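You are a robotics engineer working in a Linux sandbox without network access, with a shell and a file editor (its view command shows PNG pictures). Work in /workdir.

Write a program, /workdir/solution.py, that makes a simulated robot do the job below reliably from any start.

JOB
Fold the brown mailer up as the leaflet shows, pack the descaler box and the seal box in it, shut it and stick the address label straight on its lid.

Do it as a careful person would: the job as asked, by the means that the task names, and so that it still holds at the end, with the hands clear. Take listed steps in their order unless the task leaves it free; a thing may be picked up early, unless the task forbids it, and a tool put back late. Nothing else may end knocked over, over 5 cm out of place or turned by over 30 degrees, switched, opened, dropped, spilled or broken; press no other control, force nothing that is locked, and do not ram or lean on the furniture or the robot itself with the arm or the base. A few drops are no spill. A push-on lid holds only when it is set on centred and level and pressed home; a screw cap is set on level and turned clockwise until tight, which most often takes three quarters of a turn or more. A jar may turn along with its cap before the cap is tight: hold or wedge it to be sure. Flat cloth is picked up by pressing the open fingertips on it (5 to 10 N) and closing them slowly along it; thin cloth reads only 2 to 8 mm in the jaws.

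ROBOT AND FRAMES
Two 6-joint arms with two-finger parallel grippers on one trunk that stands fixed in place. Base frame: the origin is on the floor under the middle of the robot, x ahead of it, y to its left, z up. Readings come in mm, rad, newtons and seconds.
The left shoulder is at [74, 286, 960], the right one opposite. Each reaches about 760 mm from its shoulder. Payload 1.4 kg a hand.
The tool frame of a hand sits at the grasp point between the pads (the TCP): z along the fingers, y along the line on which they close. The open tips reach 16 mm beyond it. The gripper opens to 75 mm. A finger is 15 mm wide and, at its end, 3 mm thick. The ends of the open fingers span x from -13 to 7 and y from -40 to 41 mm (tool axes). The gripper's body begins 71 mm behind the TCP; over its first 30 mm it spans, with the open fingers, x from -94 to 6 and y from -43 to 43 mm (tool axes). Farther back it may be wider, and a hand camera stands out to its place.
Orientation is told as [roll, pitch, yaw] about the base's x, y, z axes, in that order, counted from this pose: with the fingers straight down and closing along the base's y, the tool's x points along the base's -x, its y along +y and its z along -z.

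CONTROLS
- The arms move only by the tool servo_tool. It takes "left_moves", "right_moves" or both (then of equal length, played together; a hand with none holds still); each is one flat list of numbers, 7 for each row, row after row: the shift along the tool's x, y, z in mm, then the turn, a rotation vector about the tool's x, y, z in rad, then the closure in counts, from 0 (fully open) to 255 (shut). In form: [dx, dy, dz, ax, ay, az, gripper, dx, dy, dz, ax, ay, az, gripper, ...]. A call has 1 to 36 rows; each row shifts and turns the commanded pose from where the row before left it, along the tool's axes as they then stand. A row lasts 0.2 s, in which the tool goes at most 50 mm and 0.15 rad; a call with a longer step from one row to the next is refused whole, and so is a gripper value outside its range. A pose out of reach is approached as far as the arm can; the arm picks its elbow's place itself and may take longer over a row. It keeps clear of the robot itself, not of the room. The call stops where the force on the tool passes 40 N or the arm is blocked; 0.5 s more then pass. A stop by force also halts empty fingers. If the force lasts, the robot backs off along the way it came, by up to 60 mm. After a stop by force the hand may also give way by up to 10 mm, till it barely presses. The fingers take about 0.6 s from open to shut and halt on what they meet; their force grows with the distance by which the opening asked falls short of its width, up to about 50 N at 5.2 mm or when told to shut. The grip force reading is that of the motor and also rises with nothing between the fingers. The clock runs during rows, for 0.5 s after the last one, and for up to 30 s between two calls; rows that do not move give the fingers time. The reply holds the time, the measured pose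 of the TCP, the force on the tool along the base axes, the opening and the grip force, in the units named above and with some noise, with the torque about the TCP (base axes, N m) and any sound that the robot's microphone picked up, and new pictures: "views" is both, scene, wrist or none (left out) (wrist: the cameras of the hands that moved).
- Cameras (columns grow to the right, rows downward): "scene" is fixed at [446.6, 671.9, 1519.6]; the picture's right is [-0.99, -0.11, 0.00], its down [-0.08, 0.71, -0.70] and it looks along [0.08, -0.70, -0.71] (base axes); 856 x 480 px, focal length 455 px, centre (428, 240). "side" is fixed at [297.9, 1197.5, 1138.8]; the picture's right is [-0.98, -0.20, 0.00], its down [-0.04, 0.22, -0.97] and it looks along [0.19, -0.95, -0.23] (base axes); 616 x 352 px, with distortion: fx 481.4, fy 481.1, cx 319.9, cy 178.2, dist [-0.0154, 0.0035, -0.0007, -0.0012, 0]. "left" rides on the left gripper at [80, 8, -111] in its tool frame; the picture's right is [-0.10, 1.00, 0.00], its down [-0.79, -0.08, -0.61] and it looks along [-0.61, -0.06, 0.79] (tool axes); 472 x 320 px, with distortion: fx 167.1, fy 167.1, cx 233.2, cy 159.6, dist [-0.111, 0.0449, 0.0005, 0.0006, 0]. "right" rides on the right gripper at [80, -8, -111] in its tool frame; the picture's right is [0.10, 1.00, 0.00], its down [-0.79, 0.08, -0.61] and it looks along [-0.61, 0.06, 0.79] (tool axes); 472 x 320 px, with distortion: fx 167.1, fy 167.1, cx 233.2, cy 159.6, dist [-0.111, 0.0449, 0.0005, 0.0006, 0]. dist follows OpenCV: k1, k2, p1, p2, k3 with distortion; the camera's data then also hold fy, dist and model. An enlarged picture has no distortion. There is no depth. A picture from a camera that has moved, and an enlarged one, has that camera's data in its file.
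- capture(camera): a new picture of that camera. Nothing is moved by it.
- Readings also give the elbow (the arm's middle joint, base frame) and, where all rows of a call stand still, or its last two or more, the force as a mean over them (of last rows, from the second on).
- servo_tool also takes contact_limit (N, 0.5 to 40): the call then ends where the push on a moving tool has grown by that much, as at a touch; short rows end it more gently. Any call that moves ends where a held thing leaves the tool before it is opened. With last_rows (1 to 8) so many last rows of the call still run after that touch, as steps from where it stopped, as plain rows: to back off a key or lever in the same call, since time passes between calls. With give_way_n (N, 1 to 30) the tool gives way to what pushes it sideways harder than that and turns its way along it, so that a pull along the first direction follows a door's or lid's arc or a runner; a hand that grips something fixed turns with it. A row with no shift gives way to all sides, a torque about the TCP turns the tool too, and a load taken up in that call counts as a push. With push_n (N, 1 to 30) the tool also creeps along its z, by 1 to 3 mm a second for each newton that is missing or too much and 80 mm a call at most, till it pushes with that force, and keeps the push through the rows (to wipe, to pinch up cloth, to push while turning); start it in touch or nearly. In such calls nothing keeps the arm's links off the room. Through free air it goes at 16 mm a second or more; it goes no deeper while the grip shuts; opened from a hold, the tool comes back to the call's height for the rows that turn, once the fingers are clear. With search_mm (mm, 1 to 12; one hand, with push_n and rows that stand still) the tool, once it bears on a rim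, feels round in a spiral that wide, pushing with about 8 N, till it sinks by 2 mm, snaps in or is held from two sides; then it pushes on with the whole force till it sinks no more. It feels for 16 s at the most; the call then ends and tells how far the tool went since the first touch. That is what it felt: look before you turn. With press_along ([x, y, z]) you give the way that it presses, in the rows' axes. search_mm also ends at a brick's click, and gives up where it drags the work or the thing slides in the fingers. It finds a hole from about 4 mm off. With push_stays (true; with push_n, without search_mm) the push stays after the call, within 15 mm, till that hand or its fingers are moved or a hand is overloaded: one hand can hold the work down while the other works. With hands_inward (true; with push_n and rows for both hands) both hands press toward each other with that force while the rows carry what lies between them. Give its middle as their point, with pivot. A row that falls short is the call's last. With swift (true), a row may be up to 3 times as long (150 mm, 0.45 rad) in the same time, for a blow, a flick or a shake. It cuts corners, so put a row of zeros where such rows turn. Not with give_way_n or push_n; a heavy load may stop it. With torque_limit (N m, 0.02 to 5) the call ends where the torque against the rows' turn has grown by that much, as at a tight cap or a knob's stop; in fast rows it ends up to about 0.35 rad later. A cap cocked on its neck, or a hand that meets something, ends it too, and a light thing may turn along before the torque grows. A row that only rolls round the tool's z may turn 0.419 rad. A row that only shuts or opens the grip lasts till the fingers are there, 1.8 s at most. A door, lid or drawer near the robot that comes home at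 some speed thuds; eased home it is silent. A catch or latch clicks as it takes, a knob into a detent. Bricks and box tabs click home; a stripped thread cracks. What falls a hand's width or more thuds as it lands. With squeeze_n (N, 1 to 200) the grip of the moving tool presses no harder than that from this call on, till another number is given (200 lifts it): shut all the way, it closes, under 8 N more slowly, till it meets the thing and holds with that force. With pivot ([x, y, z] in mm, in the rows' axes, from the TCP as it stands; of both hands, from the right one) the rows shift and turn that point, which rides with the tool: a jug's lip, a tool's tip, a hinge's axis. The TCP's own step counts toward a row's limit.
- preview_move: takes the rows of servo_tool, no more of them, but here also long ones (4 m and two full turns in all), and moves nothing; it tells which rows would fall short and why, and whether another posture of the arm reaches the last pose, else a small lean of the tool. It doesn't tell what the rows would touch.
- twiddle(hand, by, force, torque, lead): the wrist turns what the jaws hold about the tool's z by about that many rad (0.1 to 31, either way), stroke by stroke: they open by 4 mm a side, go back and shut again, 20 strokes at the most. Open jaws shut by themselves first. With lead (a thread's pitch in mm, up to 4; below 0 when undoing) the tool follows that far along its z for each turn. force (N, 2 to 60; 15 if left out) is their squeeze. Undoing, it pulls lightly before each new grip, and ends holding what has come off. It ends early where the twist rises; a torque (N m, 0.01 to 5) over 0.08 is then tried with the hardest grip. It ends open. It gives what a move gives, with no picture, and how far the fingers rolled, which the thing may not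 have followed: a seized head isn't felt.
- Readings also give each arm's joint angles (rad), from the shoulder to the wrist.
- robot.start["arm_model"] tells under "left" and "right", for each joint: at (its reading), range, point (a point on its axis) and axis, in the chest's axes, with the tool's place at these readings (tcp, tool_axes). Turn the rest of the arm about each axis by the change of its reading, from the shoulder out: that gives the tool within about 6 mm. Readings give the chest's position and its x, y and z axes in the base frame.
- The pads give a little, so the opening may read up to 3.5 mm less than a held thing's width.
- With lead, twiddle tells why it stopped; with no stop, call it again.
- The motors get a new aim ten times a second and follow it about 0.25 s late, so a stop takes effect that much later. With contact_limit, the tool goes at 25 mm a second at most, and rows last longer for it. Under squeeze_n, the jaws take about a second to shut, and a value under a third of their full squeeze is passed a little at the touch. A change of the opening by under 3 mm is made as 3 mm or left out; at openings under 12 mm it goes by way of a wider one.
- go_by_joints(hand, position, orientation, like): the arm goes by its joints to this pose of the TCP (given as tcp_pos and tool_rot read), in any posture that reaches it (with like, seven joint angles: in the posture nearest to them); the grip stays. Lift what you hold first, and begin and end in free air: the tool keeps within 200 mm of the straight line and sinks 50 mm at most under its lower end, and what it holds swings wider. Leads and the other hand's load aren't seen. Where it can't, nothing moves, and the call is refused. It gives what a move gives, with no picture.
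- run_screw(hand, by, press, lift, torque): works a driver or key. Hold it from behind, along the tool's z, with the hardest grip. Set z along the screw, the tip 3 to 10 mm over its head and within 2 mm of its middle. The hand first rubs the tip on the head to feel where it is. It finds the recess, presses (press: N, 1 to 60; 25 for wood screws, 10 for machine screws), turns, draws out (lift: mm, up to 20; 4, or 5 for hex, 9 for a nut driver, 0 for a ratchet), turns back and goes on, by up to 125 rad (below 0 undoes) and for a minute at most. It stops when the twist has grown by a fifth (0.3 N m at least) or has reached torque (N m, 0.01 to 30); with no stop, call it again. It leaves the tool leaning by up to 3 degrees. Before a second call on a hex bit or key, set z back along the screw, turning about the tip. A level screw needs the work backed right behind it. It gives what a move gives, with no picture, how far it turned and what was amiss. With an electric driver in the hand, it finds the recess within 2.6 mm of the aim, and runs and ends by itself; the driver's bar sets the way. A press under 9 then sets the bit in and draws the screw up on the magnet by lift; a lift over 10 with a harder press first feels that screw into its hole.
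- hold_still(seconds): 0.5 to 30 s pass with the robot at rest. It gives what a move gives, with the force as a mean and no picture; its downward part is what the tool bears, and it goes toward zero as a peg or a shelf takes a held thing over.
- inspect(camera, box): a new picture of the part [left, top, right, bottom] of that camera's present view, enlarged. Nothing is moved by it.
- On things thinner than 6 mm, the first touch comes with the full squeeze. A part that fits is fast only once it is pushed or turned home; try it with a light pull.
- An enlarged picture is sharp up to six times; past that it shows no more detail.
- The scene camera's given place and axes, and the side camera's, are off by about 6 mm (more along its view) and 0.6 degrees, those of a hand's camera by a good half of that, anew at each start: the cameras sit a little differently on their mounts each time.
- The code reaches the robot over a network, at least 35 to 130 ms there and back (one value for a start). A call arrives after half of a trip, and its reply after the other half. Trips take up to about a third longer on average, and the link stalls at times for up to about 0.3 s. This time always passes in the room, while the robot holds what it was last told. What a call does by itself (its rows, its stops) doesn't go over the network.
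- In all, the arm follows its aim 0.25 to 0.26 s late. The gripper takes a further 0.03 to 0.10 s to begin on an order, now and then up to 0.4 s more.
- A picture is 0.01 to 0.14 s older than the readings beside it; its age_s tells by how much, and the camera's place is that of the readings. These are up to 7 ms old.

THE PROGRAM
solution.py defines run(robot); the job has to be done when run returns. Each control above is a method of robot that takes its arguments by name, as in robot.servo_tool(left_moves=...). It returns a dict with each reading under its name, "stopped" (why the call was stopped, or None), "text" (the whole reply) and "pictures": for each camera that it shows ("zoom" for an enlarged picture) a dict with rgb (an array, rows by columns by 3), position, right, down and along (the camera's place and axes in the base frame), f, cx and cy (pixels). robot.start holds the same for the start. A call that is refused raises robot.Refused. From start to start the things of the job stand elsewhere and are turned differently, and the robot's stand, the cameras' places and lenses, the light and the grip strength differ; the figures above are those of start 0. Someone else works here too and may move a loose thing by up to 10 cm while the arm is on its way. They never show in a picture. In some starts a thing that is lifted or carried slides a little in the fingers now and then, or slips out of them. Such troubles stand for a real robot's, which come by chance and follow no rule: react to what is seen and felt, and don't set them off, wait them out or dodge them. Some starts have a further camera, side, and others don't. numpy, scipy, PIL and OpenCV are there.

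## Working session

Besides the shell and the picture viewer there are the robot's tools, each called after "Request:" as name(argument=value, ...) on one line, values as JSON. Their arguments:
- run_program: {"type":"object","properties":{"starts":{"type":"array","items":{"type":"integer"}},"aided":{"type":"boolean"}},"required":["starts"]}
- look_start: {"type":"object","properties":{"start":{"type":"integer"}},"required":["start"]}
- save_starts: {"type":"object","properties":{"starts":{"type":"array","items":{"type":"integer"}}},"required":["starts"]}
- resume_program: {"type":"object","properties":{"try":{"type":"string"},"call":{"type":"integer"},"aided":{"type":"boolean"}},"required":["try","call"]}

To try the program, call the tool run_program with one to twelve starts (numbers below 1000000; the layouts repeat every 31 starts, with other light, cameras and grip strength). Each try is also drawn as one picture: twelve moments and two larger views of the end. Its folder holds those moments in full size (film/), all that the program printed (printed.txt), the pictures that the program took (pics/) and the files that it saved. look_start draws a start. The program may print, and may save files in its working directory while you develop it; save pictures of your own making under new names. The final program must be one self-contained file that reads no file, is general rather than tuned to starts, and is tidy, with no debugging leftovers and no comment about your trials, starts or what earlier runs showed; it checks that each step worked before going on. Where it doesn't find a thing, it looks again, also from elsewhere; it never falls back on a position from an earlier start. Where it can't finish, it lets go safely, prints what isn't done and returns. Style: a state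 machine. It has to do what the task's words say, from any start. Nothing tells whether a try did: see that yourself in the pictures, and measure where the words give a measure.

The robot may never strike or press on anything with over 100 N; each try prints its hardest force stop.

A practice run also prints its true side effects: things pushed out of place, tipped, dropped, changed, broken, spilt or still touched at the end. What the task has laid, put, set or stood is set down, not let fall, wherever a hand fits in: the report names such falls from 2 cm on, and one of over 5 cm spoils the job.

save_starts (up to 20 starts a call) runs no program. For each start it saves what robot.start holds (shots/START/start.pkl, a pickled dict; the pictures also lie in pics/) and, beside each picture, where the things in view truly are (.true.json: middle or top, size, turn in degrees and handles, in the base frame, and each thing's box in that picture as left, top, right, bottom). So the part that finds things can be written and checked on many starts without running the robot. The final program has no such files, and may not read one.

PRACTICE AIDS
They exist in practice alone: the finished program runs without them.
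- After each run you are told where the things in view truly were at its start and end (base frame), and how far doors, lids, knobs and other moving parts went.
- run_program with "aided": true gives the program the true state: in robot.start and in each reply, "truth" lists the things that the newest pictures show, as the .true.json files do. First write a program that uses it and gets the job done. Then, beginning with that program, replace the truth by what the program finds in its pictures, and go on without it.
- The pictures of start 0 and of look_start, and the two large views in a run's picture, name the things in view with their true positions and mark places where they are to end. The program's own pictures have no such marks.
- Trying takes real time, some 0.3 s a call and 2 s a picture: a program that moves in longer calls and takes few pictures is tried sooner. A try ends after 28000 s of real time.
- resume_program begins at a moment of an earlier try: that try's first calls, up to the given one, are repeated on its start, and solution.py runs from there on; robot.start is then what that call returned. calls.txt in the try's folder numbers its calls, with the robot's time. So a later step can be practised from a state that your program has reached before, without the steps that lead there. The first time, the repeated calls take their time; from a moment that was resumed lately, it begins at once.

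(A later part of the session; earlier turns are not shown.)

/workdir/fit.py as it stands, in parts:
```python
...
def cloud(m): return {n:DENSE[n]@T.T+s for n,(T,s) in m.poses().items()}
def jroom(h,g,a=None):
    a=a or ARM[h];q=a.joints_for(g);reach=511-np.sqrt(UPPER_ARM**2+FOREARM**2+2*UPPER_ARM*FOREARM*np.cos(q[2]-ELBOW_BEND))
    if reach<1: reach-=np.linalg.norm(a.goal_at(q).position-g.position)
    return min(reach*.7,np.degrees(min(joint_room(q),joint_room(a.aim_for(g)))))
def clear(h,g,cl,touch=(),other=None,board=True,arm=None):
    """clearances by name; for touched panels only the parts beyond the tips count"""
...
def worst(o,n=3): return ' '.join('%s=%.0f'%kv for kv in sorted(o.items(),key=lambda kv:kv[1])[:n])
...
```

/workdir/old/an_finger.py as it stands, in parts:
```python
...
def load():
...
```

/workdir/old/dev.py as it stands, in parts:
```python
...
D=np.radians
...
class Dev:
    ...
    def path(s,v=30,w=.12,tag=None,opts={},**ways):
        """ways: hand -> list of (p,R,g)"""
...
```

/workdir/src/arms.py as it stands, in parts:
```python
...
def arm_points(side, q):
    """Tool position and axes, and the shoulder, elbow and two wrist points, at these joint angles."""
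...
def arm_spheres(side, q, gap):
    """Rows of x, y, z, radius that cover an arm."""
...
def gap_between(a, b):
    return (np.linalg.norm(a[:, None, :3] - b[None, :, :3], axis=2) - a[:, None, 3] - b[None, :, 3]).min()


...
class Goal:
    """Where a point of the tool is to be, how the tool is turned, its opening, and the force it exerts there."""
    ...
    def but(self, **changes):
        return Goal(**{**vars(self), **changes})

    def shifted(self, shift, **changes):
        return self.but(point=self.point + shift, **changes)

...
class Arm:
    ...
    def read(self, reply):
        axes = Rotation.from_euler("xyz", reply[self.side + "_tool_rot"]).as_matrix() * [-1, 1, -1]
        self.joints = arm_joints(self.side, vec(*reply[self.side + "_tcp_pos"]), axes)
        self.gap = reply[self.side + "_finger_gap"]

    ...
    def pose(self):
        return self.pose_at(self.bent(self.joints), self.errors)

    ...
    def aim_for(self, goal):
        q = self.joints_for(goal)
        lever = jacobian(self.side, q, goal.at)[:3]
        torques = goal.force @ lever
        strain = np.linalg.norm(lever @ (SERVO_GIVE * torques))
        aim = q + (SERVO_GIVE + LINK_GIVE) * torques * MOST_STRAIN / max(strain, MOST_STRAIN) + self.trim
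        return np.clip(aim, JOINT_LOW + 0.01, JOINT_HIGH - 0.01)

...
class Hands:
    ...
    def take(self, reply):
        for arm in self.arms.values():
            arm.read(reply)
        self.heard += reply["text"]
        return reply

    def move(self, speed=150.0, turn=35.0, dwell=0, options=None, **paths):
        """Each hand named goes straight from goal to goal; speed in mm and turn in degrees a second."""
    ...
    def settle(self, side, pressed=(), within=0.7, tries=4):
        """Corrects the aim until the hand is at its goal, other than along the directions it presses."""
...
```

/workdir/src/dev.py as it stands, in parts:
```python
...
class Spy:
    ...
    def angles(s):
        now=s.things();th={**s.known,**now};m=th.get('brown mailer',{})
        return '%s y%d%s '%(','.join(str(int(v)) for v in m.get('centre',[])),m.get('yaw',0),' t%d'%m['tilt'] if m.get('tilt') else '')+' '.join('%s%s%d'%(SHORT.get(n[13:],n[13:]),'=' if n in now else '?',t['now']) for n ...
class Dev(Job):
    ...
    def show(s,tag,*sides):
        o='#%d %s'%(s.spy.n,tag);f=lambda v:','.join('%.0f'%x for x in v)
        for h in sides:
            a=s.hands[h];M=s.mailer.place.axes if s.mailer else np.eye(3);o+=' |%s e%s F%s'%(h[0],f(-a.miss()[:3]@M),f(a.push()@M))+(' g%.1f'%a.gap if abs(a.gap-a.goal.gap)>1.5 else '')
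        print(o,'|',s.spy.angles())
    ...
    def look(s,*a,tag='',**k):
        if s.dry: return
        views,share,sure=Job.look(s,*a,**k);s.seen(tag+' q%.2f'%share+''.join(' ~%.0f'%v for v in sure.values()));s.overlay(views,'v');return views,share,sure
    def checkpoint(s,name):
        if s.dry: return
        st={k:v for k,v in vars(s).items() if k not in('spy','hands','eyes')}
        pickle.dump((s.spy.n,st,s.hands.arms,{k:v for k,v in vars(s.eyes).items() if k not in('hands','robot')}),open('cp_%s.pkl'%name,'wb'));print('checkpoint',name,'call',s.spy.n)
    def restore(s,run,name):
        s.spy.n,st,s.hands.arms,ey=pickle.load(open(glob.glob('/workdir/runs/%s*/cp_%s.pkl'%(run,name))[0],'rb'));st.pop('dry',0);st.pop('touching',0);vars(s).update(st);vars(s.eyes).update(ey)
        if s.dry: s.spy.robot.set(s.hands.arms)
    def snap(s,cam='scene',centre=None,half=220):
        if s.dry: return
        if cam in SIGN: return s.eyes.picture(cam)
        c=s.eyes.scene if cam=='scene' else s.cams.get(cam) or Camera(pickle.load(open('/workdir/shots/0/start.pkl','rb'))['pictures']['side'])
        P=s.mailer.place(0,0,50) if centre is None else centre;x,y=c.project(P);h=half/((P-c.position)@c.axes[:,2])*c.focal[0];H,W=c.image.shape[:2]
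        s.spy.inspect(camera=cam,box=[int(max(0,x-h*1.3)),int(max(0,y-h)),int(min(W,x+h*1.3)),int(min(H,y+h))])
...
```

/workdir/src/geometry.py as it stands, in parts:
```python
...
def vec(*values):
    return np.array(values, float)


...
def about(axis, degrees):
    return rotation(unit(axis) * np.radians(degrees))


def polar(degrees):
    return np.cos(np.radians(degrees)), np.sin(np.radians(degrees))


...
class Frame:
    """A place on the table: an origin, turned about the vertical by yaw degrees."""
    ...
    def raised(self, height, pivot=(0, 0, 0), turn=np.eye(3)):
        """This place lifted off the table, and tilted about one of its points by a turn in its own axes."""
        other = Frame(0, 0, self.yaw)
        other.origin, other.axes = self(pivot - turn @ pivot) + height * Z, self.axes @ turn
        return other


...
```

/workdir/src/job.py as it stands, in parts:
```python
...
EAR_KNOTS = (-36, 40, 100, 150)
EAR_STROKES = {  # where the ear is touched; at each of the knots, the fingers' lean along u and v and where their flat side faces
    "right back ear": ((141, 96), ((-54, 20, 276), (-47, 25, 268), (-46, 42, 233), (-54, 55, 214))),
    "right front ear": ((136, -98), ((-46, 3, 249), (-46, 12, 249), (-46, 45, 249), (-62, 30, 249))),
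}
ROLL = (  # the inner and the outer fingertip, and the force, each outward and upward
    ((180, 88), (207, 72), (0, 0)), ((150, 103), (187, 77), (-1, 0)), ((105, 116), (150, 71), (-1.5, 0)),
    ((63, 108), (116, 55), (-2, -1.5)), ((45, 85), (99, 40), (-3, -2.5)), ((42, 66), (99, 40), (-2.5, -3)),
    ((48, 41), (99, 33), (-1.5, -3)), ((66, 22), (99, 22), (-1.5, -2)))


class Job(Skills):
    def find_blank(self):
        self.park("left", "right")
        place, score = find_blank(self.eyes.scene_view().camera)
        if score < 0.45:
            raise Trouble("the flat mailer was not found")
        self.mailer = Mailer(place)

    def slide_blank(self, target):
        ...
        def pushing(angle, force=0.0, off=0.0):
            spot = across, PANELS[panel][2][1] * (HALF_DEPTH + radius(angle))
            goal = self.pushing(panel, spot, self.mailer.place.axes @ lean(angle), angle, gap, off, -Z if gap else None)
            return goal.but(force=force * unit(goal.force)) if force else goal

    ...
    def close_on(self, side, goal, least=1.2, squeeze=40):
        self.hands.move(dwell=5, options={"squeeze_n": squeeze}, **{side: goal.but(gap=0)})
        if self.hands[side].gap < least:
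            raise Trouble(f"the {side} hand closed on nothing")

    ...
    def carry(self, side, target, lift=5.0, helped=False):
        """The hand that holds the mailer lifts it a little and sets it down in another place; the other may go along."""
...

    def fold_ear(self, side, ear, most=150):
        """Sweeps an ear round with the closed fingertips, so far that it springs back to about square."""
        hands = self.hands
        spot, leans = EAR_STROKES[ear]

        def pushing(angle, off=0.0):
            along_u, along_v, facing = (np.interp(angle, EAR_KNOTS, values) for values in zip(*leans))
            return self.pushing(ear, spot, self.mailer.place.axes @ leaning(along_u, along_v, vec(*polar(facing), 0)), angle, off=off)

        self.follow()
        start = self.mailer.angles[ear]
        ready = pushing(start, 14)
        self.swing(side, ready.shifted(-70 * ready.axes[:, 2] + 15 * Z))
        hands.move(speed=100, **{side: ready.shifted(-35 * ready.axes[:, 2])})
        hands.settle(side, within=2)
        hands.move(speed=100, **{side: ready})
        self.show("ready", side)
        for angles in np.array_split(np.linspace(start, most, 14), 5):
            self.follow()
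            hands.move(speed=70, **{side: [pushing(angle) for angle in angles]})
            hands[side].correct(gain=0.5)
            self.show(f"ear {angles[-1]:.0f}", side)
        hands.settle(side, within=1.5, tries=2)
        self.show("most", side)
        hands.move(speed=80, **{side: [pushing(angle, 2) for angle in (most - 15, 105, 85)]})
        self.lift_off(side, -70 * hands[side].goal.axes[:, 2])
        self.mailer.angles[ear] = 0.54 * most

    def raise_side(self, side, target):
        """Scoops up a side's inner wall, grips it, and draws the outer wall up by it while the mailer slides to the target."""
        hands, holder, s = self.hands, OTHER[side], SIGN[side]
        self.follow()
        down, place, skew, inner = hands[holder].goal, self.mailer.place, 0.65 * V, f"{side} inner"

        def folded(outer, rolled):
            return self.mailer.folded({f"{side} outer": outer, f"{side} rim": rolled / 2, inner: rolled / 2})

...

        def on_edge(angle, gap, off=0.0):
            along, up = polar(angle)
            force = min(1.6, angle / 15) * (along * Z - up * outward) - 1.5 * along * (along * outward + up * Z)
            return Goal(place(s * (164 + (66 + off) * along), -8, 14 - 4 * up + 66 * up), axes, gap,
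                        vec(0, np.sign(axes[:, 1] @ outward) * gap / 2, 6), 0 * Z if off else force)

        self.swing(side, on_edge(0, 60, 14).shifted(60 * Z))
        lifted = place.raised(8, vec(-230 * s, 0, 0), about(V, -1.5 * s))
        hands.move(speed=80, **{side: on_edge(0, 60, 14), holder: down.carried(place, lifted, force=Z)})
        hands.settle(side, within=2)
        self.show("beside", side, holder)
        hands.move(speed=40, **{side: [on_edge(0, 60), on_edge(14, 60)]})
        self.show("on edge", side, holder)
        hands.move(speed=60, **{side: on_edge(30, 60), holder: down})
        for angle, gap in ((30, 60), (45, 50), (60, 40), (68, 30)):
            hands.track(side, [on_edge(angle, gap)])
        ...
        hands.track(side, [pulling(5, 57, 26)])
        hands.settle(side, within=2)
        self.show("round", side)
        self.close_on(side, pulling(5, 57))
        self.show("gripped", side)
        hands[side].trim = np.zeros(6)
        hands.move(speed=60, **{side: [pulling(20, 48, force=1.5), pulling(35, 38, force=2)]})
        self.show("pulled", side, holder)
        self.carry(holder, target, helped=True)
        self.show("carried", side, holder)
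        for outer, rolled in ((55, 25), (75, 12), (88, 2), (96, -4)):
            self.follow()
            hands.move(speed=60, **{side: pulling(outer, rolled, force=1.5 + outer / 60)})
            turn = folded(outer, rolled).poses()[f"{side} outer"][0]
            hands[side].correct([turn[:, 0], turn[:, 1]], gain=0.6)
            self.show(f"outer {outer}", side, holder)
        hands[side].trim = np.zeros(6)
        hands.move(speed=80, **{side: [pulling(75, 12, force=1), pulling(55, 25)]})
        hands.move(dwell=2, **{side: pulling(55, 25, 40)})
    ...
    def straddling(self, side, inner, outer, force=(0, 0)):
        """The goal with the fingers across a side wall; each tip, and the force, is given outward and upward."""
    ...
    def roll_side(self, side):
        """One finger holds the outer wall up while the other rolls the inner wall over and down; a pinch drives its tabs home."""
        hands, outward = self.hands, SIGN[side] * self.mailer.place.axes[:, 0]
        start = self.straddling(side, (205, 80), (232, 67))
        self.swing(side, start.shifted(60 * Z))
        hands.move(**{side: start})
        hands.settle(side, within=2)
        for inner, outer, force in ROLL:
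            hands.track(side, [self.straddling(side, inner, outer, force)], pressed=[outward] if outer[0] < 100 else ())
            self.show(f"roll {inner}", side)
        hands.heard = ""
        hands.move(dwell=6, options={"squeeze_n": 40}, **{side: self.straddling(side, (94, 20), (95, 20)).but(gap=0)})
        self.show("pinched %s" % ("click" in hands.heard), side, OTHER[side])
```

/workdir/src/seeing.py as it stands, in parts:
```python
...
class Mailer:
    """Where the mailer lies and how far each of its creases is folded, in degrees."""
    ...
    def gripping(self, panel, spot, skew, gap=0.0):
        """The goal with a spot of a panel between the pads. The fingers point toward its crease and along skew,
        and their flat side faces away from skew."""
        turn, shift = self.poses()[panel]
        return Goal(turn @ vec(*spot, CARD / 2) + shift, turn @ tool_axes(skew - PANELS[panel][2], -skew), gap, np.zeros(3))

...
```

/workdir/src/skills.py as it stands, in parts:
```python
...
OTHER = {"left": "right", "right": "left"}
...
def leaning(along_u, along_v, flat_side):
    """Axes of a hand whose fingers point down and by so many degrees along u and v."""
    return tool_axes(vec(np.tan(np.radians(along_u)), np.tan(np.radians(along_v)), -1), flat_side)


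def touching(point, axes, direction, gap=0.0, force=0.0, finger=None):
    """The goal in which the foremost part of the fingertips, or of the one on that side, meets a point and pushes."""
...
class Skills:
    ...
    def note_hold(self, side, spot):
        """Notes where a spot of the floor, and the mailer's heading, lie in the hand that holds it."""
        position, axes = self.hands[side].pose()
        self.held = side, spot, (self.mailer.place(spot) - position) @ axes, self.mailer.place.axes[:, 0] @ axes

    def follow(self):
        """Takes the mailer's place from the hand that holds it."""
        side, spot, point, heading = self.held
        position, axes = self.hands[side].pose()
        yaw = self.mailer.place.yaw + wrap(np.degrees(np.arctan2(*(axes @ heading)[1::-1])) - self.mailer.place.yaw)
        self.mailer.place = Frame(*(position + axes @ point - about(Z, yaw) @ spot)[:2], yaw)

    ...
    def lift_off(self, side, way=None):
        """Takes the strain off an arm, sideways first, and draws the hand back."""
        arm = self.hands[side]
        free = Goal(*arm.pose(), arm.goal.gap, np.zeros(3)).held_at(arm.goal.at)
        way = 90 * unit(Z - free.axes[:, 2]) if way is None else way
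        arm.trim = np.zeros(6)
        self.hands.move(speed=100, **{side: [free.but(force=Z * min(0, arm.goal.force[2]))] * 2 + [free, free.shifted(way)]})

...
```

```bash
cd /workdir; python3 - <<'EOF'
s=open('src/job.py').read()
s=s.replace('''EAR_STROKES = {  # where the ear is touched; at each of the knots, the fingers' lean along u and v and where their flat side faces
    "right back ear"''','''EAR_STROKES = {  # where a right ear is touched; at each knot, the fingers' lean along u and v and where their flat side faces
    "back"''').replace('''    "right front ear": ((136''','''    "front": ((136''')
s=s.replace('''    def fold_ear(self, side, ear, most=150):''','''    def fold_ear(self, side, wall, most=150):''').replace('''        hands = self.hands
        spot, leans = EAR_STROKES[ear]
''','''        hands, s, ear = self.hands, SIGN[side], f"{side} {wall} ear"
        (u, v), leans = EAR_STROKES[wall]
''').replace('''            return self.pushing(ear, spot, self.mailer.place.axes @ leaning(along_u, along_v, vec(*polar(facing), 0)), angle, off=off)
''','''            axes = self.mailer.place.axes @ leaning(s * along_u, along_v, vec(*polar(facing), 0) * [s, 1, 1])
            return self.pushing(ear, (s * u, v - (angle - 60) / 20 * (wall == "back")), axes, angle, off=off)
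''')
s=s.replace('''    def raise_side(self, side, target):''','''    def raise_side(self, side, target=None):''')
s=s.replace('''        lifted = place.raised(8, vec(-230 * s, 0, 0), about(V, -1.5 * s))''','''        rolled = self.mailer.angles[f"{holder} outer"] > 45
        lifted = place.raised(8, vec(-s * (HALF_WIDTH if rolled else SIDE_EDGE), 0, 0), about(V, -(2.2 if rolled else 1.5) * s))''')
s=s.replace('''        self.carry(holder, target, helped=True)
        self.show("carried", side, holder)
''','''        if target:
            self.carry(holder, target, helped=True)
            self.show("carried", side, holder)
''')
a=s.index('        hands.heard = ""')
s=s[:a]+'''        pinch = self.straddling(side, (94, 20), (95, 20)).but(gap=0)
        hands.move(dwell=6, options={"squeeze_n": 40}, **{side: pinch})
        self.show("pinched", side, OTHER[side])
        hands.move(dwell=2, **{side: pinch.but(gap=30)})
        hands.move(**{side: pinch.shifted(65 * Z, gap=30)})
        self.mailer.angles.update({f"{side} {part}": 90 for part in ("outer", "rim", "inner", "front ear", "back ear")})

    def seat_tabs(self, side):
        hands, s = self.hands, SIGN[side]
        self.follow()
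        place = self.mailer.place
        rim = touching(place(s * 94, 0, 67), place.axes @ leaning(0, 33, -V), -Z)
        hands.move(dwell=3, **{side: rim.shifted(12 * Z)})
        hands.settle(side)
        hands.heard = ""
        hands.move(speed=40, dwell=3, **{side: rim.but(force=-12 * Z)})
        self.show("seated", side)
        self.lift_off(side, 25 * Z)

    def hold_side(self, side):
        """Takes a rolled wall between the fingers and presses it on the table."""
        hands, place, s = self.hands, self.mailer.place, SIGN[side]
        grip = Goal(place(s * 95, -10, 25), place.axes @ leaning(0, 36, -V), 34)
        hands.move(dwell=2, **{side: grip.shifted(58 * Z)})
        hands.settle(side, within=1.5)
        hands.move(speed=80, **{side: grip})
        hands.settle(side, within=1.5)
        self.close_on(side, grip)
        self.note_hold(side, vec(s * 95, 0, 0))

    def let_go(self, side, gap=36):
        arm = self.hands[side]
        free = Goal(*arm.pose(), 0, np.zeros(3))
        arm.trim = np.zeros(6)
        self.hands.move(speed=80, **{side: free})
        self.hands.move(dwell=2, **{side: free.but(gap=gap)})
        self.hands.move(**{side: free.shifted(70 * Z, gap=gap)})
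'''
open('src/job.py','w').write(s)
s=open('src/arms.py').read()
s=s.replace('self.heard += reply["text"]','self.heard += reply.get("heard") or ""')
open('src/arms.py','w').write(s)
EOF
cat > solution.py <<'EOF'
import sys; sys.path.insert(0,'/workdir/src')
from dev import *
@experiment
def run(d):
    d.restore('063_start0','R');H=d.hands
    d.mailer.angles.update({f"right {part}": 90 for part in ("outer", "rim", "inner", "front ear", "back ear")});d.mailer.angles['back']=88
    d.touching=tuple(p for p in PANELS if 'right' in p)+('front','left back ear','left front ear')
    d.look({'lid':5},8);d.hold_side('right');d.show('held','right');d.let_go('left');d.show('let go','right')
    d.carry('right',Frame(410,225,-84));d.show('carried','right');d.look({'lid':5,'left back ear':10,'left front ear':10},8);d.checkpoint('G')
    d.fold_ear('left','back');d.show('done')
    d.fold_ear('left','front');d.show('done')
    d.checkpoint('E');d.touching=tuple(PANELS)
    d.raise_side('left');d.show('released');d.look({'left outer':10,'left rim':10,'back':5},8)
    d.checkpoint('H')
    d.roll_side('left');d.seat_tabs('left');d.snap();d.checkpoint('P')
EOF
python3 mock.py 0
```

```text
MOCK swing 59 {'left reach': (np.float64(0.01), '[33. 71. 39. 87. 36. 33.]')}
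MOCK fold_ear 233 {'left reach': (np.float64(0.09), '[32. 70. 43. 83. 36. 31.]')}
mock done []
```

Request:
resume_program(try="063_start0", call=340, aided=true)

```text
start 0: the program ran to its end; ended at 550 s after 15 calls; force stops 0; side effects: sp box right side is still touched; sp box right inner is still touched; picture: runs/064_start0/film.png
truly, at the start (base frame, mm): brown mailer middle [424.0, 115.0, 741.0], turned -84.0 degrees; descaler box middle [561.0, -416.0, 762.0], turned -17.0 degrees; brown mailer inside top [428.0, 115.0, 743.0], turned -84.0 degrees; seal box middle [586.0, -335.0, 761.0], turned -17.0 degrees; address label middle [616.0, -241.0, 827.0], turned -17.0 degrees; brown mailer right front ear middle [345.0, -16.0, 741.0], turned to -0.0 degrees (shut 90.0, open 0.0); brown mailer front wall middle [332.0, 106.0, 741.0], turned to 0.0 degrees (shut 90.0, open 0.0); brown mailer right outer wall middle [437.0, -15.0, 741.0], turned to 0.0 degrees (shut 90.0, open 0.0); brown mailer right wall top middle [440.0, -49.0, 741.0], turned to 0.0 degrees (shut 90.0, open 0.0); brown mailer left front ear middle [321.0, 228.0, 741.0], turned to -0.0 degrees (shut 90.0, open 0.0); brown mailer right inner wall middle [443.0, -84.0, 741.0], turned to 0.0 degrees (shut 90.0, open 0.0); brown mailer left outer wall middle [412.0, 244.0, 741.0], turned to 0.0 degrees (shut 90.0, open 0.0); brown mailer right back ear middle [527.0, 2.0, 741.0], turned to 0.0 degrees (shut 90.0, open 0.0); brown mailer back wall middle [517.0, 124.0, 741.0], turned to -0.0 degrees (shut 90.0, open 0.0); brown mailer left wall top middle [408.0, 279.0, 741.0], turned to 0.0 degrees (shut 90.0, open 0.0); brown mailer left inner wall middle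 [405.0, 313.0, 741.0], turned to 0.0 degrees (shut 90.0, open 0.0)
truly, at the end (base frame, mm): brown mailer middle [398.0, 244.0, 742.0], turned -78.0 degrees; descaler box middle [561.0, -416.0, 762.0], turned -17.0 degrees; brown mailer inside top [402.0, 245.0, 743.0], turned -78.0 degrees; seal box middle [586.0, -335.0, 761.0], turned -17.0 degrees; address label middle [616.0, -241.0, 827.0], turned -17.0 degrees; brown mailer right front ear middle [385.0, 144.0, 772.0], turned to 89.6 degrees (shut 90.0, open 0.0); brown mailer right outer wall middle [419.0, 148.0, 773.0], turned to 90.0 degrees (shut 90.0, open 0.0); brown mailer right inner wall middle [418.0, 154.0, 775.0], turned to 99.5 degrees (shut 90.0, open 0.0); brown mailer right wall top middle [418.0, 151.0, 805.0], turned to 80.9 degrees (shut 90.0, open 0.0); brown mailer right back ear middle [453.0, 159.0, 773.0], turned to 89.6 degrees (shut 90.0, open 0.0); brown mailer front wall middle [338.0, 231.0, 773.0], turned to 89.6 degrees (shut 90.0, open 0.0); brown mailer left front ear middle [298.0, 343.0, 772.0], turned to -33.9 degrees (shut 90.0, open 0.0); brown mailer back wall middle [460.0, 257.0, 773.0], turned to 88.1 degrees (shut 90.0, open 0.0); brown mailer right lid wing middle [491.0, 151.0, 865.0], turned to -0.0 degrees (shut 90.0, open 0.0); brown mailer left outer wall middle [371.0, 371.0, 742.0], turned to 0.6 degrees (shut 90.0, open 0.0); brown mailer lid middle [467.0, 259.0, 864.0], turned to -4.6 degrees (shut 90.0, open 0.0)
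truly, parts that move: brown mailer right front ear turns from 90 (shut) to 0 (open) degrees: -0 at the start, -0 to 89.6 on the way, 89.6 at the end; brown mailer front wall turns from 90 (shut) to 0 (open) degrees: 0 at the start, 0 to 89.6 on the way, 89.6 at the end; brown mailer right outer wall turns from 90 (shut) to 0 (open) degrees: 0 at the start, 0 to 90 on the way, 90 at the end; brown mailer right wall top turns from 90 (shut) to 0 (open) degrees: 0 at the start, 0 to 80.9 on the way, 80.9 at the end; brown mailer left front ear turns from 90 (shut) to 0 (open) degrees: -0 at the start, -33.9 to -0 on the way, -33.9 at the end; brown mailer right inner wall turns from 90 (shut) to 0 (open) degrees: 0 at the start, 0 to 106.1 on the way, 99.5 at the end; brown mailer left outer wall turns from 90 (shut) to 0 (open) degrees: 0 at the start, 0 to 0.6 on the way, 0.6 at the end; brown mailer right back ear turns from 90 (shut) to 0 (open) degrees: 0 at the start, 0 to 89.6 on the way, 89.6 at the end
   seen  q0.80 ~0 [400.3 240.9] -78.2 front=90 back=88 lid=-4 lfe=-32 lbe=-36 rfe=90 rbe=90 ro=90 rr=90 ri=90
#351 held |r e0,-1,-3 F-0,0,-0 g8.7 | 398,244,742 y-78 B=88 F=89 lfe=-33 LID?-4 rbe=89 rfe=89 RI=99 RO=90 RT=80
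   #354 extra {'left hand out of reach, approached as far as the arm can': 'row 3 (row 3: the arm would meet the other arm; short by 11.0 mm and 0.0 rad)'}
TROUBLE a move was cut short: row 3 (row 3: the arm would meet the other arm; short by 11.0 mm and 0.0 rad) ['File "solution.py", line 8, in run', 'File "/workdir/src/job.py", line 361, in let_go']
#354 trouble |l e0,0,0 F0,0,0 |r e1,-1,-3 F-0,0,-0 g8.7 | 398,244,742 y-78 B=88 F=89 lfe=-33 LID=-4 rbe=89 rfe=89 RI=99 RO=90 RT=80
```

```bash
cd /workdir; cat > /tmp/t.py <<'EOF'
import sys; sys.path.insert(0,'/workdir')
from fit import *
n,st,arms,ey=pickle.load(open('/workdir/runs/063_start0/cp_R.pkl','rb'));m=st['mailer'];ARM.update(arms);place=m.place
R=Goal(place(95, -10, 25), place.axes @ leaning(0, 36, -V), 9)
L=Goal(*ARM['left'].pose(),36,np.zeros(3))
for up in (0,30,60,70,90):
    sp={h:arm_spheres(h,ARM[h].aim_for(g),g.gap) for h,g in (('left',L.shifted(up*Z)),('right',R))}
    a,b=sp['left'],sp['right'];D=np.linalg.norm(a[:,None,:3]-b[None,:,:3],axis=2)-a[:,None,3]-b[None,:,3];i,j=np.unravel_index(D.argmin(),D.shape)
    print(up,D.min().round(),i,j,a[i],b[j])
print(arm_points('left',ARM['left'].aim_for(L))[2],arm_points('right',ARM['right'].aim_for(R))[2])
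EOF
python3 /tmp/t.py; ls runs/064_start0/film
```

```text
0 13.0 55 41 [371.4 220.6 858.1  15. ] [369.5 177.6 869.9  17. ]
30 12.0 55 40 [371.6 220.6 887.9  15. ] [389.  180.4 884.8  17. ]
60 14.0 35 19 [339.5 225.3 936.   17. ] [359.4 179.7 974.5  32. ]
70 8.0 35 19 [339.6 225.3 946.   17. ] [359.4 179.7 974.5  32. ]
90 1.0 35 19 [339.7 225.3 965.9  17. ] [359.4 179.7 974.5  32. ]
(array([ 80. , 298.8, 960. ]), array([ 155.4,  294.4, 1212.9]), array([ 324.7,  284.3, 1026.1]), array([328.6, 284.1, 952.2])) (array([  70.6, -283. ,  960. ]), array([ 188.3,  -94.4, 1102.4]), array([ 312.2,  104.2, 1008.4]), array([331.9, 135.7, 944.4]))
00_514s.png
01_514s.png
02_514s.png
03_542s.png
04_542s.png
05_542s.png
06_542s.png
07_542s.png
08_542s.png
09_550s.png
10_550s.png
11_550s.png
```

View /workdir/runs/064_start0/film.png

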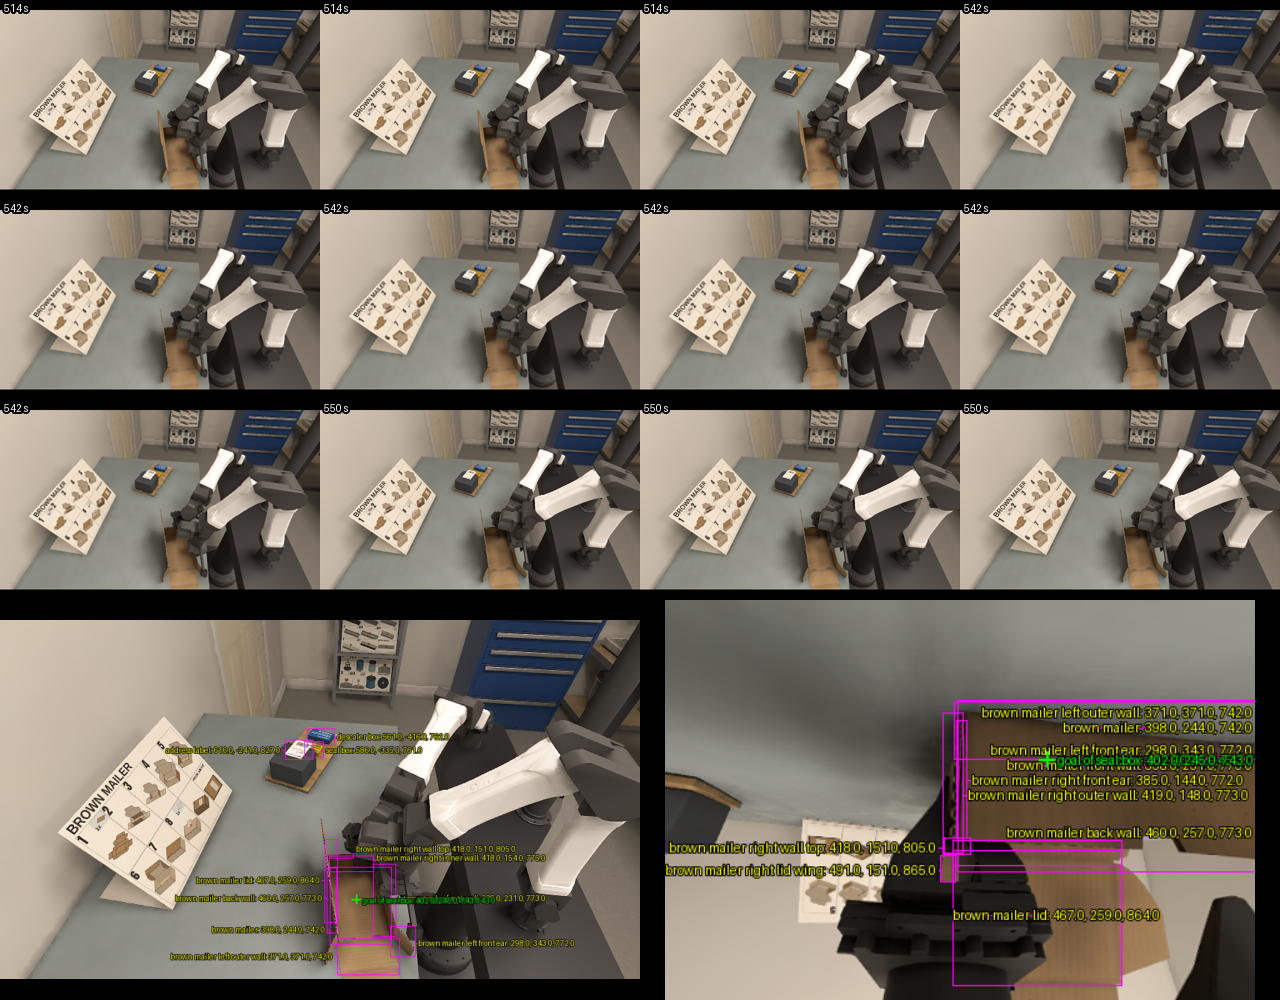

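```bash
cd /workdir; cat > /tmp/t.py <<'EOF'
import sys; sys.path.insert(0,'/workdir')
from fit import *
n,st,arms,ey=pickle.load(open('/workdir/runs/063_start0/cp_R.pkl','rb'));m=st['mailer'];ARM.update(arms)
J=object.__new__(Job)
for pl in ((395,238,-78),(395,238,-86),(395,238,-70)):
 place=Frame(*pl);m=Mailer(place,{'front':90,'back':90,'lid':-4,'left front ear':-34});J.mailer=m
 G=[J.straddling('right',*k) for k in ROLL]+[J.straddling('right',(80,85),(110,85))]
 print(pl,[round(jroom('right',g)) for g in G])
 for u,sk in ((-62,.27),(-68,.27),(-62,.45),(-66,.4),(-62,.6)):
    L=m.gripping('front',(u,-101),sk*U).but(force=-18*Z);a=arm_spheres('left',ARM['left'].aim_for(L),3)
    print('  ',u,sk,[round(gap_between(a,arm_spheres('right',ARM['right'].aim_for(g),g.gap))) for g in G],worst(clear('left',L.but(gap=36),cloud(m),('front',)),3))
EOF
python3 /tmp/t.py
```

```text
(395, 238, -78) [66, 67, 66, 63, 64, 55, 33, 21, 20]
   -62 0.27 [159, 129, 89, 47, 30, 21, 9, 10, 49] left front ear=18 joint=37 flap=39
   -68 0.27 [164, 134, 94, 52, 35, 25, 14, 15, 54] left front ear=15 joint=36 flap=39
   -62 0.45 [174, 142, 104, 63, 43, 34, 23, 24, 62] left front ear=15 joint=35 flap=39
   -66 0.4 [173, 142, 103, 62, 43, 33, 22, 23, 62] left front ear=15 joint=35 flap=39
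   -62 0.6 [184, 152, 113, 72, 52, 43, 33, 34, 73] left front ear=14 joint=32 flap=43
(395, 238, -86) [57, 59, 58, 56, 57, 58, 33, 18, 18]
   -62 0.27 [155, 126, 87, 46, 29, 21, 7, 8, 46] left front ear=18 joint=31 flap=38
   -68 0.27 [160, 131, 92, 51, 34, 25, 12, 13, 50] left front ear=15 joint=30 flap=38
   -62 0.45 [169, 138, 101, 61, 41, 32, 20, 21, 59] left front ear=15 joint=25 flap=40
   -66 0.4 [169, 138, 101, 60, 41, 32, 20, 21, 59] left front ear=15 joint=26 flap=39
   -62 0.6 [180, 148, 110, 69, 50, 42, 31, 32, 69] left front ear=14 joint=20 left wing=43
(395, 238, -70) [70, 67, 62, 66, 62, 51, 31, 21, 19]
   -62 0.27 [163, 132, 91, 48, 30, 22, 11, 13, 53] left front ear=18 joint=35 flap=43
   -68 0.27 [168, 137, 96, 53, 35, 26, 15, 17, 57] left front ear=15 joint=34 flap=42
   -62 0.45 [179, 147, 108, 66, 46, 36, 26, 28, 67] left front ear=15 joint=31 flap=41
   -66 0.4 [178, 146, 107, 64, 45, 35, 25, 27, 66] left front ear=15 joint=32 flap=41
   -62 0.6 [190, 157, 118, 76, 55, 46, 36, 38, 78] left front ear=14 joint=29 flap=42
```

```bash
cd /workdir; python3 - <<'EOF'
s=open('src/job.py').read()
s=s.replace('''    def let_go(self, side, gap=36):''','''    def let_go(self, side, gap=36, way=70 * Z):''').replace("free.shifted(70 * Z, gap=gap)})","free.shifted(way, gap=gap)})")
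open('src/job.py','w').write(s)
s=open('solution.py').read()
s=s.replace("d.let_go('left')","d.let_go('left',way=d.mailer.place.axes@vec(-35,0,70))")
open('solution.py','w').write(s)
EOF
python3 mock.py 0
```

```text
MOCK swing 59 {'left reach': (np.float64(0.01), '[33. 71. 39. 87. 36. 33.]')}
MOCK fold_ear 233 {'left reach': (np.float64(0.09), '[32. 70. 43. 83. 36. 31.]')}
mock done []
```

Request:
resume_program(try="063_start0", call=340, aided=true)

```text
start 0: the program ran to its end; ended at 658 s after 97 calls; force stops 0; side effects: sp box right side is still touched; sp box right inner is still touched; sp box left inner is still touched; picture: runs/065_start0/film.png
truly, at the start (base frame, mm): brown mailer middle [424.0, 115.0, 741.0], turned -84.0 degrees; descaler box middle [561.0, -416.0, 762.0], turned -17.0 degrees; brown mailer inside top [428.0, 115.0, 743.0], turned -84.0 degrees; seal box middle [586.0, -335.0, 761.0], turned -17.0 degrees; address label middle [616.0, -241.0, 827.0], turned -17.0 degrees; brown mailer right front ear middle [345.0, -16.0, 741.0], turned to -0.0 degrees (shut 90.0, open 0.0); brown mailer front wall middle [332.0, 106.0, 741.0], turned to 0.0 degrees (shut 90.0, open 0.0); brown mailer right outer wall middle [437.0, -15.0, 741.0], turned to 0.0 degrees (shut 90.0, open 0.0); brown mailer right wall top middle [440.0, -49.0, 741.0], turned to 0.0 degrees (shut 90.0, open 0.0); brown mailer left front ear middle [321.0, 228.0, 741.0], turned to -0.0 degrees (shut 90.0, open 0.0); brown mailer right inner wall middle [443.0, -84.0, 741.0], turned to 0.0 degrees (shut 90.0, open 0.0); brown mailer left outer wall middle [412.0, 244.0, 741.0], turned to 0.0 degrees (shut 90.0, open 0.0);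 brown mailer right back ear middle [527.0, 2.0, 741.0], turned to 0.0 degrees (shut 90.0, open 0.0); brown mailer back wall middle [517.0, 124.0, 741.0], turned to -0.0 degrees (shut 90.0, open 0.0); brown mailer left wall top middle [408.0, 279.0, 741.0], turned to 0.0 degrees (shut 90.0, open 0.0); brown mailer left inner wall middle [405.0, 313.0, 741.0], turned to 0.0 degrees (shut 90.0, open 0.0)
truly, at the end (base frame, mm): brown mailer middle [402.0, 218.0, 741.0], turned -84.0 degrees; descaler box middle [561.0, -416.0, 762.0], turned -17.0 degrees; brown mailer inside top [406.0, 219.0, 743.0], turned -84.0 degrees; seal box middle [586.0, -335.0, 761.0], turned -17.0 degrees; address label middle [616.0, -241.0, 827.0], turned -17.0 degrees; brown mailer right front ear middle [377.0, 120.0, 773.0], turned to 89.9 degrees (shut 90.0, open 0.0); brown mailer right outer wall middle [413.0, 121.0, 773.0], turned to 90.4 degrees (shut 90.0, open 0.0); brown mailer right inner wall middle [412.0, 127.0, 774.0], turned to 99.0 degrees (shut 90.0, open 0.0); brown mailer left inner wall middle [391.0, 326.0, 815.0], turned to 40.5 degrees (shut 90.0, open 0.0); brown mailer right wall top middle [412.0, 125.0, 805.0], turned to 81.4 degrees (shut 90.0, open 0.0); brown mailer right back ear middle [447.0, 128.0, 773.0], turned to 89.9 degrees (shut 90.0, open 0.0); brown mailer left wall top middle [388.0, 353.0, 795.0], turned to 53.4 degrees (shut 90.0, open 0.0); brown mailer left front ear middle [357.0, 311.0, 773.0], turned to 85.5 degrees (shut 90.0, open 0.0); brown mailer left outer wall middle [390.0, 335.0, 767.0], turned to 52.7 degrees (shut 90.0, open 0.0); brown mailer left back ear middle [427.0, 318.0, 773.0], turned to 85.8 degrees (shut 90.0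, open 0.0); brown mailer left lid wing middle [461.0, 336.0, 865.0], turned to 0.0 degrees (shut 90.0, open 0.0)
truly, parts that move: brown mailer right front ear turns from 90 (shut) to 0 (open) degrees: -0 at the start, -0 to 90 on the way, 89.9 at the end; brown mailer front wall turns from 90 (shut) to 0 (open) degrees: 0 at the start, 0 to 89.5 on the way, 87.8 at the end; brown mailer right outer wall turns from 90 (shut) to 0 (open) degrees: 0 at the start, 0 to 90.4 on the way, 90.4 at the end; brown mailer right wall top turns from 90 (shut) to 0 (open) degrees: 0 at the start, 0 to 81.8 on the way, 81.4 at the end; brown mailer left front ear turns from 90 (shut) to 0 (open) degrees: -0 at the start, -43.2 to 149.9 on the way, 85.5 at the end; brown mailer right inner wall turns from 90 (shut) to 0 (open) degrees: 0 at the start, 0 to 99.5 on the way, 99 at the end; brown mailer left outer wall turns from 90 (shut) to 0 (open) degrees: 0 at the start, 0 to 90.4 on the way, 52.7 at the end; brown mailer right back ear turns from 90 (shut) to 0 (open) degrees: 0 at the start, 0 to 89.9 on the way, 89.9 at the end
e7,-11,-6 F0,1,-11 g8.7 | 402,220,743 y-84 t1 B?88 F=87 lbe=84 lfe=83 LI=17 LO=41 LT=11 LID?-4 rbe=89 rfe=90 RI=99 RO=90 RT=81
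#406 outer 55 |l e8,-1,-2 F0,-2,4 g2.3 |r e7,-11,-6 F0,1,-11 g8.7 | 402,220,744 y-84 t1 B?88 F?87 lbe=86 lfe=86 LI=10 LO=59 LT=6 LID?-4 rbe=89 rfe=90 RI=98 RO=90 RT=81
#407 outer 75 |l e4,-1,-4 F1,-2,4 g2.3 |r e7,-11,-6 F0,1,-11 g8.7 | 403,221,744 y-84 t1 B?88 F?87 lbe=88 lfe=88 LI=6 LO=75 LT=3 LID?-4 rbe=89 rfe=89 RI=98 RO=90 RT=81
#408 outer 88 |l e1,-2,-5 F2,-1,2 g2.3 |r e6,-11,-6 F0,1,-11 g8.7 | 402,221,744 y-84 t1 B?88 F?87 lbe=89 lfe=89 LI=2 LO=86 LT=1 LID?-4 rbe=89 rfe=90 RI=98 RO=90 RT=81
#409 outer 96 |l e-3,-3,-5 F3,-1,1 g2.3 |r e6,-11,-6 F0,1,-11 g8.7 | 402,221,744 y-84 t1 B?88 F?87 lbe=90 lfe=90 LO=90 LID?-4 rbe=89 rfe=90 RI=98 RO=90 RT=81
#412 released | 402,221,742 y-84 B=88 F=87 lbe?85 lfe=83 LI=10 LO?51 LT=5 LID?-4 rbe=89 rfe=89 RI=99 RO=89 RT=81
   seen  q0.91 ~1 ~2 ~0 [403.2 217.6] -84.0 front=90 back=88 lid=-4 lfe=81 lbe=81 lo=42 lr=6 li=11 rfe=90 rbe=90 ro=90 rr=90 ri=90
checkpoint H call 415
#419 roll (180, 88) |l e1,-5,-5 F-1,-1,2 g29.8 | 402,221,742 y-84 B?88 F=87 lbe=84 lfe=83 LI=10 LO=42 LT=5 LID?-4 rbe=89 rfe=89 RI=99 RO=89 RT=81
#420 roll (150, 103) |l e4,-3,-1 F-1,-1,2 | 402,221,742 y-84 B?88 F=87 lbe?84 lfe=86 LI=10 LO=60 LT=6 LID?-4 rbe=89 rfe=89 RI=99 RO=89 RT=81
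#421 roll (105, 116) |l e-1,-3,2 F1,1,0 | 402,221,742 y-84 B?88 F?87 lbe=88 lfe=88 LI=12 LO=80 LT=7 LID?-4 rbe=89 rfe=89 RI=99 RO=90 RT=81
#422 roll (63, 108) |l e-2,-1,-3 F1,0,-0 | 402,221,742 y-84 B?88 F?87 lbe=90 lfe=90 LI=25 LO=90 LT=22 LID?-4 rbe=89 rfe=89 RI=99 RO=90 RT=81
#423 roll (45, 85) |l e-2,1,1 F3,0,-2 | 402,220,741 y-84 B?88 F?87 lbe=90 lfe=90 LI=26 LO=90 LT=48 LID?-4 rbe=89 rfe=89 RI=99 RO=90 RT=81
#424 roll (42, 66) |l e-0,2,-0 F1,-2,0 | 402,220,741 y-84 B?88 F?87 lbe=90 lfe=90 LI=26 LO=90 LT=70 LID?-4 rbe=89 rfe=89 RI=99 RO=90 RT=81
#425 roll (48, 41) |l e2,2,2 F1,-1,-2 | 402,219,741 y-84 B?88 F=87 lbe=90 lfe=90 LI=25 LO=90 LT=96 LID?-4 rbe=89 rfe=89 RI=99 RO=90 RT=81
#426 roll (66, 22) |l e1,3,4 F2,2,-6 g31.2 | 402,219,741 y-84 B?88 F=87 lbe=90 lfe=90 LI=52 LO=90 LT=99 LID?-4 rbe=89 rfe=89 RI=99 RO=90 RT=81
#427 pinched |l e9,3,6 F-1,4,-9 g19.6 |r e8,-11,-7 F-0,1,-11 g8.7 | 403,218,741 y-84 B?88 F=87 lbe=89 lfe=89 LI=78 LO=89 LT=86 LID?-4 rbe=89 rfe=89 RI=99 RO=90 RT=81
#435 seated |l e0,-10,-1 F0,2,-15 | 402,218,741 y-84 B?88 F?87 lbe=85 lfe=85 LI=49 LO=53 LT=67 LID?-4 rbe=89 rfe=89 RI=99 RO=90 RT=81
checkpoint P call 437
```

```bash
cd /workdir; grep -v '^#3[6-9][0-9] ear' runs/065_start0/printed.txt | head -32 | cut -c1-135
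```

```text
   seen  q0.79 ~0 [400.4 240.8] -78.2 front=90 back=88 lid=-4 lfe=-32 lbe=-36 rfe=90 rbe=90 ro=90 rr=90 ri=90
#352 held |r e4,-1,-6 F-0,-0,1 g8.7 | 398,244,742 y-78 B=88 F=89 lfe=-33 LID?-4 rbe=89 rfe=89 RI=99 RO=90 RT=80
#355 let go |r e2,-2,-5 F-0,0,0 g8.7 | 399,244,742 y-78 B=88 F=89 lfe=-33 LID?-4 rbe=89 rfe=89 RI=99 RO=90 RT=80
#361 carried |r e4,-10,-6 F-0,1,-11 g8.7 | 402,224,741 y-83 B=88 F=89 lfe=-33 LID?-4 rbe=89 rfe=89 RI=99 RO=90 RT=81
   seen  q0.92 ~0 ~1 ~1 [403.6 221. ] -83.8 front=90 back=88 lid=-4 lfe=-33 lbe=-33 rfe=90 rbe=90 ro=90 rr=90 ri=90
checkpoint G call 364
#369 ready |l e1,3,1 F0,0,0 | 402,224,741 y-83 B=88 F=89 lbe=-33 lfe?-33 LID?-4 rbe=89 rfe=89 RI=99 RO=90 RT=81
#376 most |l e-1,-1,-1 F-1,-1,1 | 401,224,741 y-83 B=88 F=89 lbe=150 lfe?-33 LID?-4 rbe=89 rfe=89 RI=99 RO=90 RT=81
#378 done | 401,224,741 y-83 B?88 F=89 lbe=83 lfe=-33 LID?-4 rbe=89 rfe=89 RI=99 RO=90 RT=81
#382 ready |l e2,-8,7 F3,1,-4 | 402,223,741 y-83 B=88 F=89 lbe?83 lfe=-43 LID?-4 rbe=89 rfe=89 RI=99 RO=90 RT=81
#388 most |l e1,0,1 F0,-0,1 | 402,223,741 y-84 B=88 F=89 lbe=83 lfe=146 LID?-4 rbe=89 rfe=89 RI=99 RO=90 RT=81
#390 done | 402,223,741 y-84 B?88 F=89 lbe=83 lfe=79 LID?-4 rbe=89 rfe=89 RI=99 RO=90 RT=81
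checkpoint E call 390
#394 beside |l e-0,-0,-1 F-0,-0,0 |r e1,-1,1 F-0,0,2 g8.7 | 409,230,760 y-84 t3 B=88 F=89 lbe?83 lfe=79 LID?-4 rbe=89 rfe=89 RI=99 RO=8
#395 on edge |l e2,-2,-2 F1,-0,1 |r e2,-1,1 F-0,0,2 g8.7 | 410,229,760 y-84 t3 B?88 F=89 lbe=83 lfe=79 LI=1 LO=4 LT=2 LID?-4 rbe=89 rfe
#397 scooped 30 |l e5,-3,-4 F0,-1,3 |r e8,-11,-6 F0,1,-11 g8.7 | 402,219,742 y-84 B?88 F=89 lbe=83 lfe=79 LI=6 LO=13 LT=7 LID?-4 rbe=89
#398 scooped 45 |l e3,-3,-3 F0,-1,3 |r e8,-11,-6 F0,1,-11 g8.7 | 402,219,742 y-84 B?88 F=89 lbe=83 lfe=79 LI=9 LO=17 LT=10 LID?-4 rbe=8
#399 scooped 60 |l e-3,-3,-2 F1,-0,2 g41.6 |r e8,-11,-6 F0,1,-11 g8.7 | 402,219,742 y-84 B?88 F=88 lbe=83 lfe=79 LI=10 LO=21 LT=11 LID?
#400 scooped 68 |l e-3,-0,1 F1,0,0 |r e8,-11,-6 F0,1,-11 g8.7 | 402,219,742 y-84 B?88 F=88 lbe=83 lfe=80 LI=11 LO=25 LT=12 LID?-4 rbe=8
#403 round |l e-0,-0,-0 F0,-2,2 | 402,219,742 y-84 B?88 F=88 lbe=83 lfe=79 LI=6 LO=22 LT=7 LID?-4 rbe=89 rfe=89 RI=99 RO=90 RT=81
#404 gripped |l e7,-2,2 F-1,-1,0 g2.3 | 402,220,741 y-84 B?88 F=88 lbe=83 lfe=78 LI=26 LO=15 LT=17 LID?-4 rbe=89 rfe=89 RI=99 RO=90 RT=
#405 pulled |l e9,-1,0 F-1,-1,3 g2.3 |r e7,-11,-6 F0,1,-11 g8.7 | 402,220,743 y-84 t1 B?88 F=87 lbe=84 lfe=83 LI=17 LO=41 LT=11 LID?-4 
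#406 outer 55 |l e8,-1,-2 F0,-2,4 g2.3 |r e7,-11,-6 F0,1,-11 g8.7 | 402,220,744 y-84 t1 B?88 F?87 lbe=86 lfe=86 LI=10 LO=59 LT=6 LID?-4
#407 outer 75 |l e4,-1,-4 F1,-2,4 g2.3 |r e7,-11,-6 F0,1,-11 g8.7 | 403,221,744 y-84 t1 B?88 F?87 lbe=88 lfe=88 LI=6 LO=75 LT=3 LID?-4 
#408 outer 88 |l e1,-2,-5 F2,-1,2 g2.3 |r e6,-11,-6 F0,1,-11 g8.7 | 402,221,744 y-84 t1 B?88 F?87 lbe=89 lfe=89 LI=2 LO=86 LT=1 LID?-4 
#409 outer 96 |l e-3,-3,-5 F3,-1,1 g2.3 |r e6,-11,-6 F0,1,-11 g8.7 | 402,221,744 y-84 t1 B?88 F?87 lbe=90 lfe=90 LO=90 LID?-4 rbe=89 rf
#412 released | 402,221,742 y-84 B=88 F=87 lbe?85 lfe=83 LI=10 LO?51 LT=5 LID?-4 rbe=89 rfe=89 RI=99 RO=89 RT=81
   seen  q0.91 ~1 ~2 ~0 [403.2 217.6] -84.0 front=90 back=88 lid=-4 lfe=81 lbe=81 lo=42 lr=6 li=11 rfe=90 rbe=90 ro=90 rr=90 ri=90
checkpoint H call 415
#419 roll (180, 88) |l e1,-5,-5 F-1,-1,2 g29.8 | 402,221,742 y-84 B?88 F=87 lbe=84 lfe=83 LI=10 LO=42 LT=5 LID?-4 rbe=89 rfe=89 RI=99 R
#420 roll (150, 103) |l e4,-3,-1 F-1,-1,2 | 402,221,742 y-84 B?88 F=87 lbe?84 lfe=86 LI=10 LO=60 LT=6 LID?-4 rbe=89 rfe=89 RI=99 RO=89 
#421 roll (105, 116) |l e-1,-3,2 F1,1,0 | 402,221,742 y-84 B?88 F?87 lbe=88 lfe=88 LI=12 LO=80 LT=7 LID?-4 rbe=89 rfe=89 RI=99 RO=90 RT
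```

```bash
cd /workdir; python3 - <<'EOF'
s=open('src/job.py').read()
a=s.index('ROLL = (');b=s.index('class Job(')
s=s[:a]+'''ROLL = (  # the inner and the outer fingertip, and the force, each outward and upward
    ((180, 88), (207, 72), (0, 0)), ((150, 105), (187, 77), (-1, 0)), ((105, 120), (150, 73), (-1.5, 0)),
    ((61, 111), (114, 58), (-2, -1.5)), ((42, 86), (99, 40), (-2, -3)), ((43, 63), (99, 40), (-1, -2.5)),
    ((55, 46), (99, 40), (-1, -1.5)), ((69, 40), (99, 40), (-1, -0.5)), ((81, 40), (99, 40), (-1, 0)))


'''+s[b:]
a=s.index('        pinch = self.straddling(side, (94, 20)');b=s.index('        self.mailer.angles.update({f"{side} {part}": 90')
s=s[:a]+'''        pinch = self.straddling(side, (94, 40), (95, 40)).but(gap=0)
        hands.heard = ""
        hands.move(dwell=6, options={"squeeze_n": 8}, **{side: pinch})
        self.show("pinched", side, OTHER[side])
        for force in (8, 14, 20, 26):
            hands.move(speed=60, dwell=1, **{side: pinch.but(force=-force * Z)})
            self.show(f"drag {force}", side)
            if "click" in hands.heard:
                break
        self.let_go(side, 30, 55 * Z)
'''+s[b:]
open('src/job.py','w').write(s)
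EOF
cat > solution.py <<'EOF'
import sys; sys.path.insert(0,'/workdir/src')
from dev import *
dev_short=lambda t:' '.join(w for w in t.split() if w[0] not in 'rRFB' or w[:2]=='B=')
@experiment
def run(d):
    d.restore('065_start0','H');H=d.hands;d.touching=tuple(PANELS)
    A=d.spy.angles;d.spy.angles=lambda:dev_short(A())
    d.roll_side('left');d.show('out');d.seat_tabs('left');d.snap();d.checkpoint('P')
EOF
python3 mock.py 0
```

```text
MOCK roll_side 330 {'left trunk': -8}
MOCK let_go 364 {'left trunk': -11}
mock done []
```

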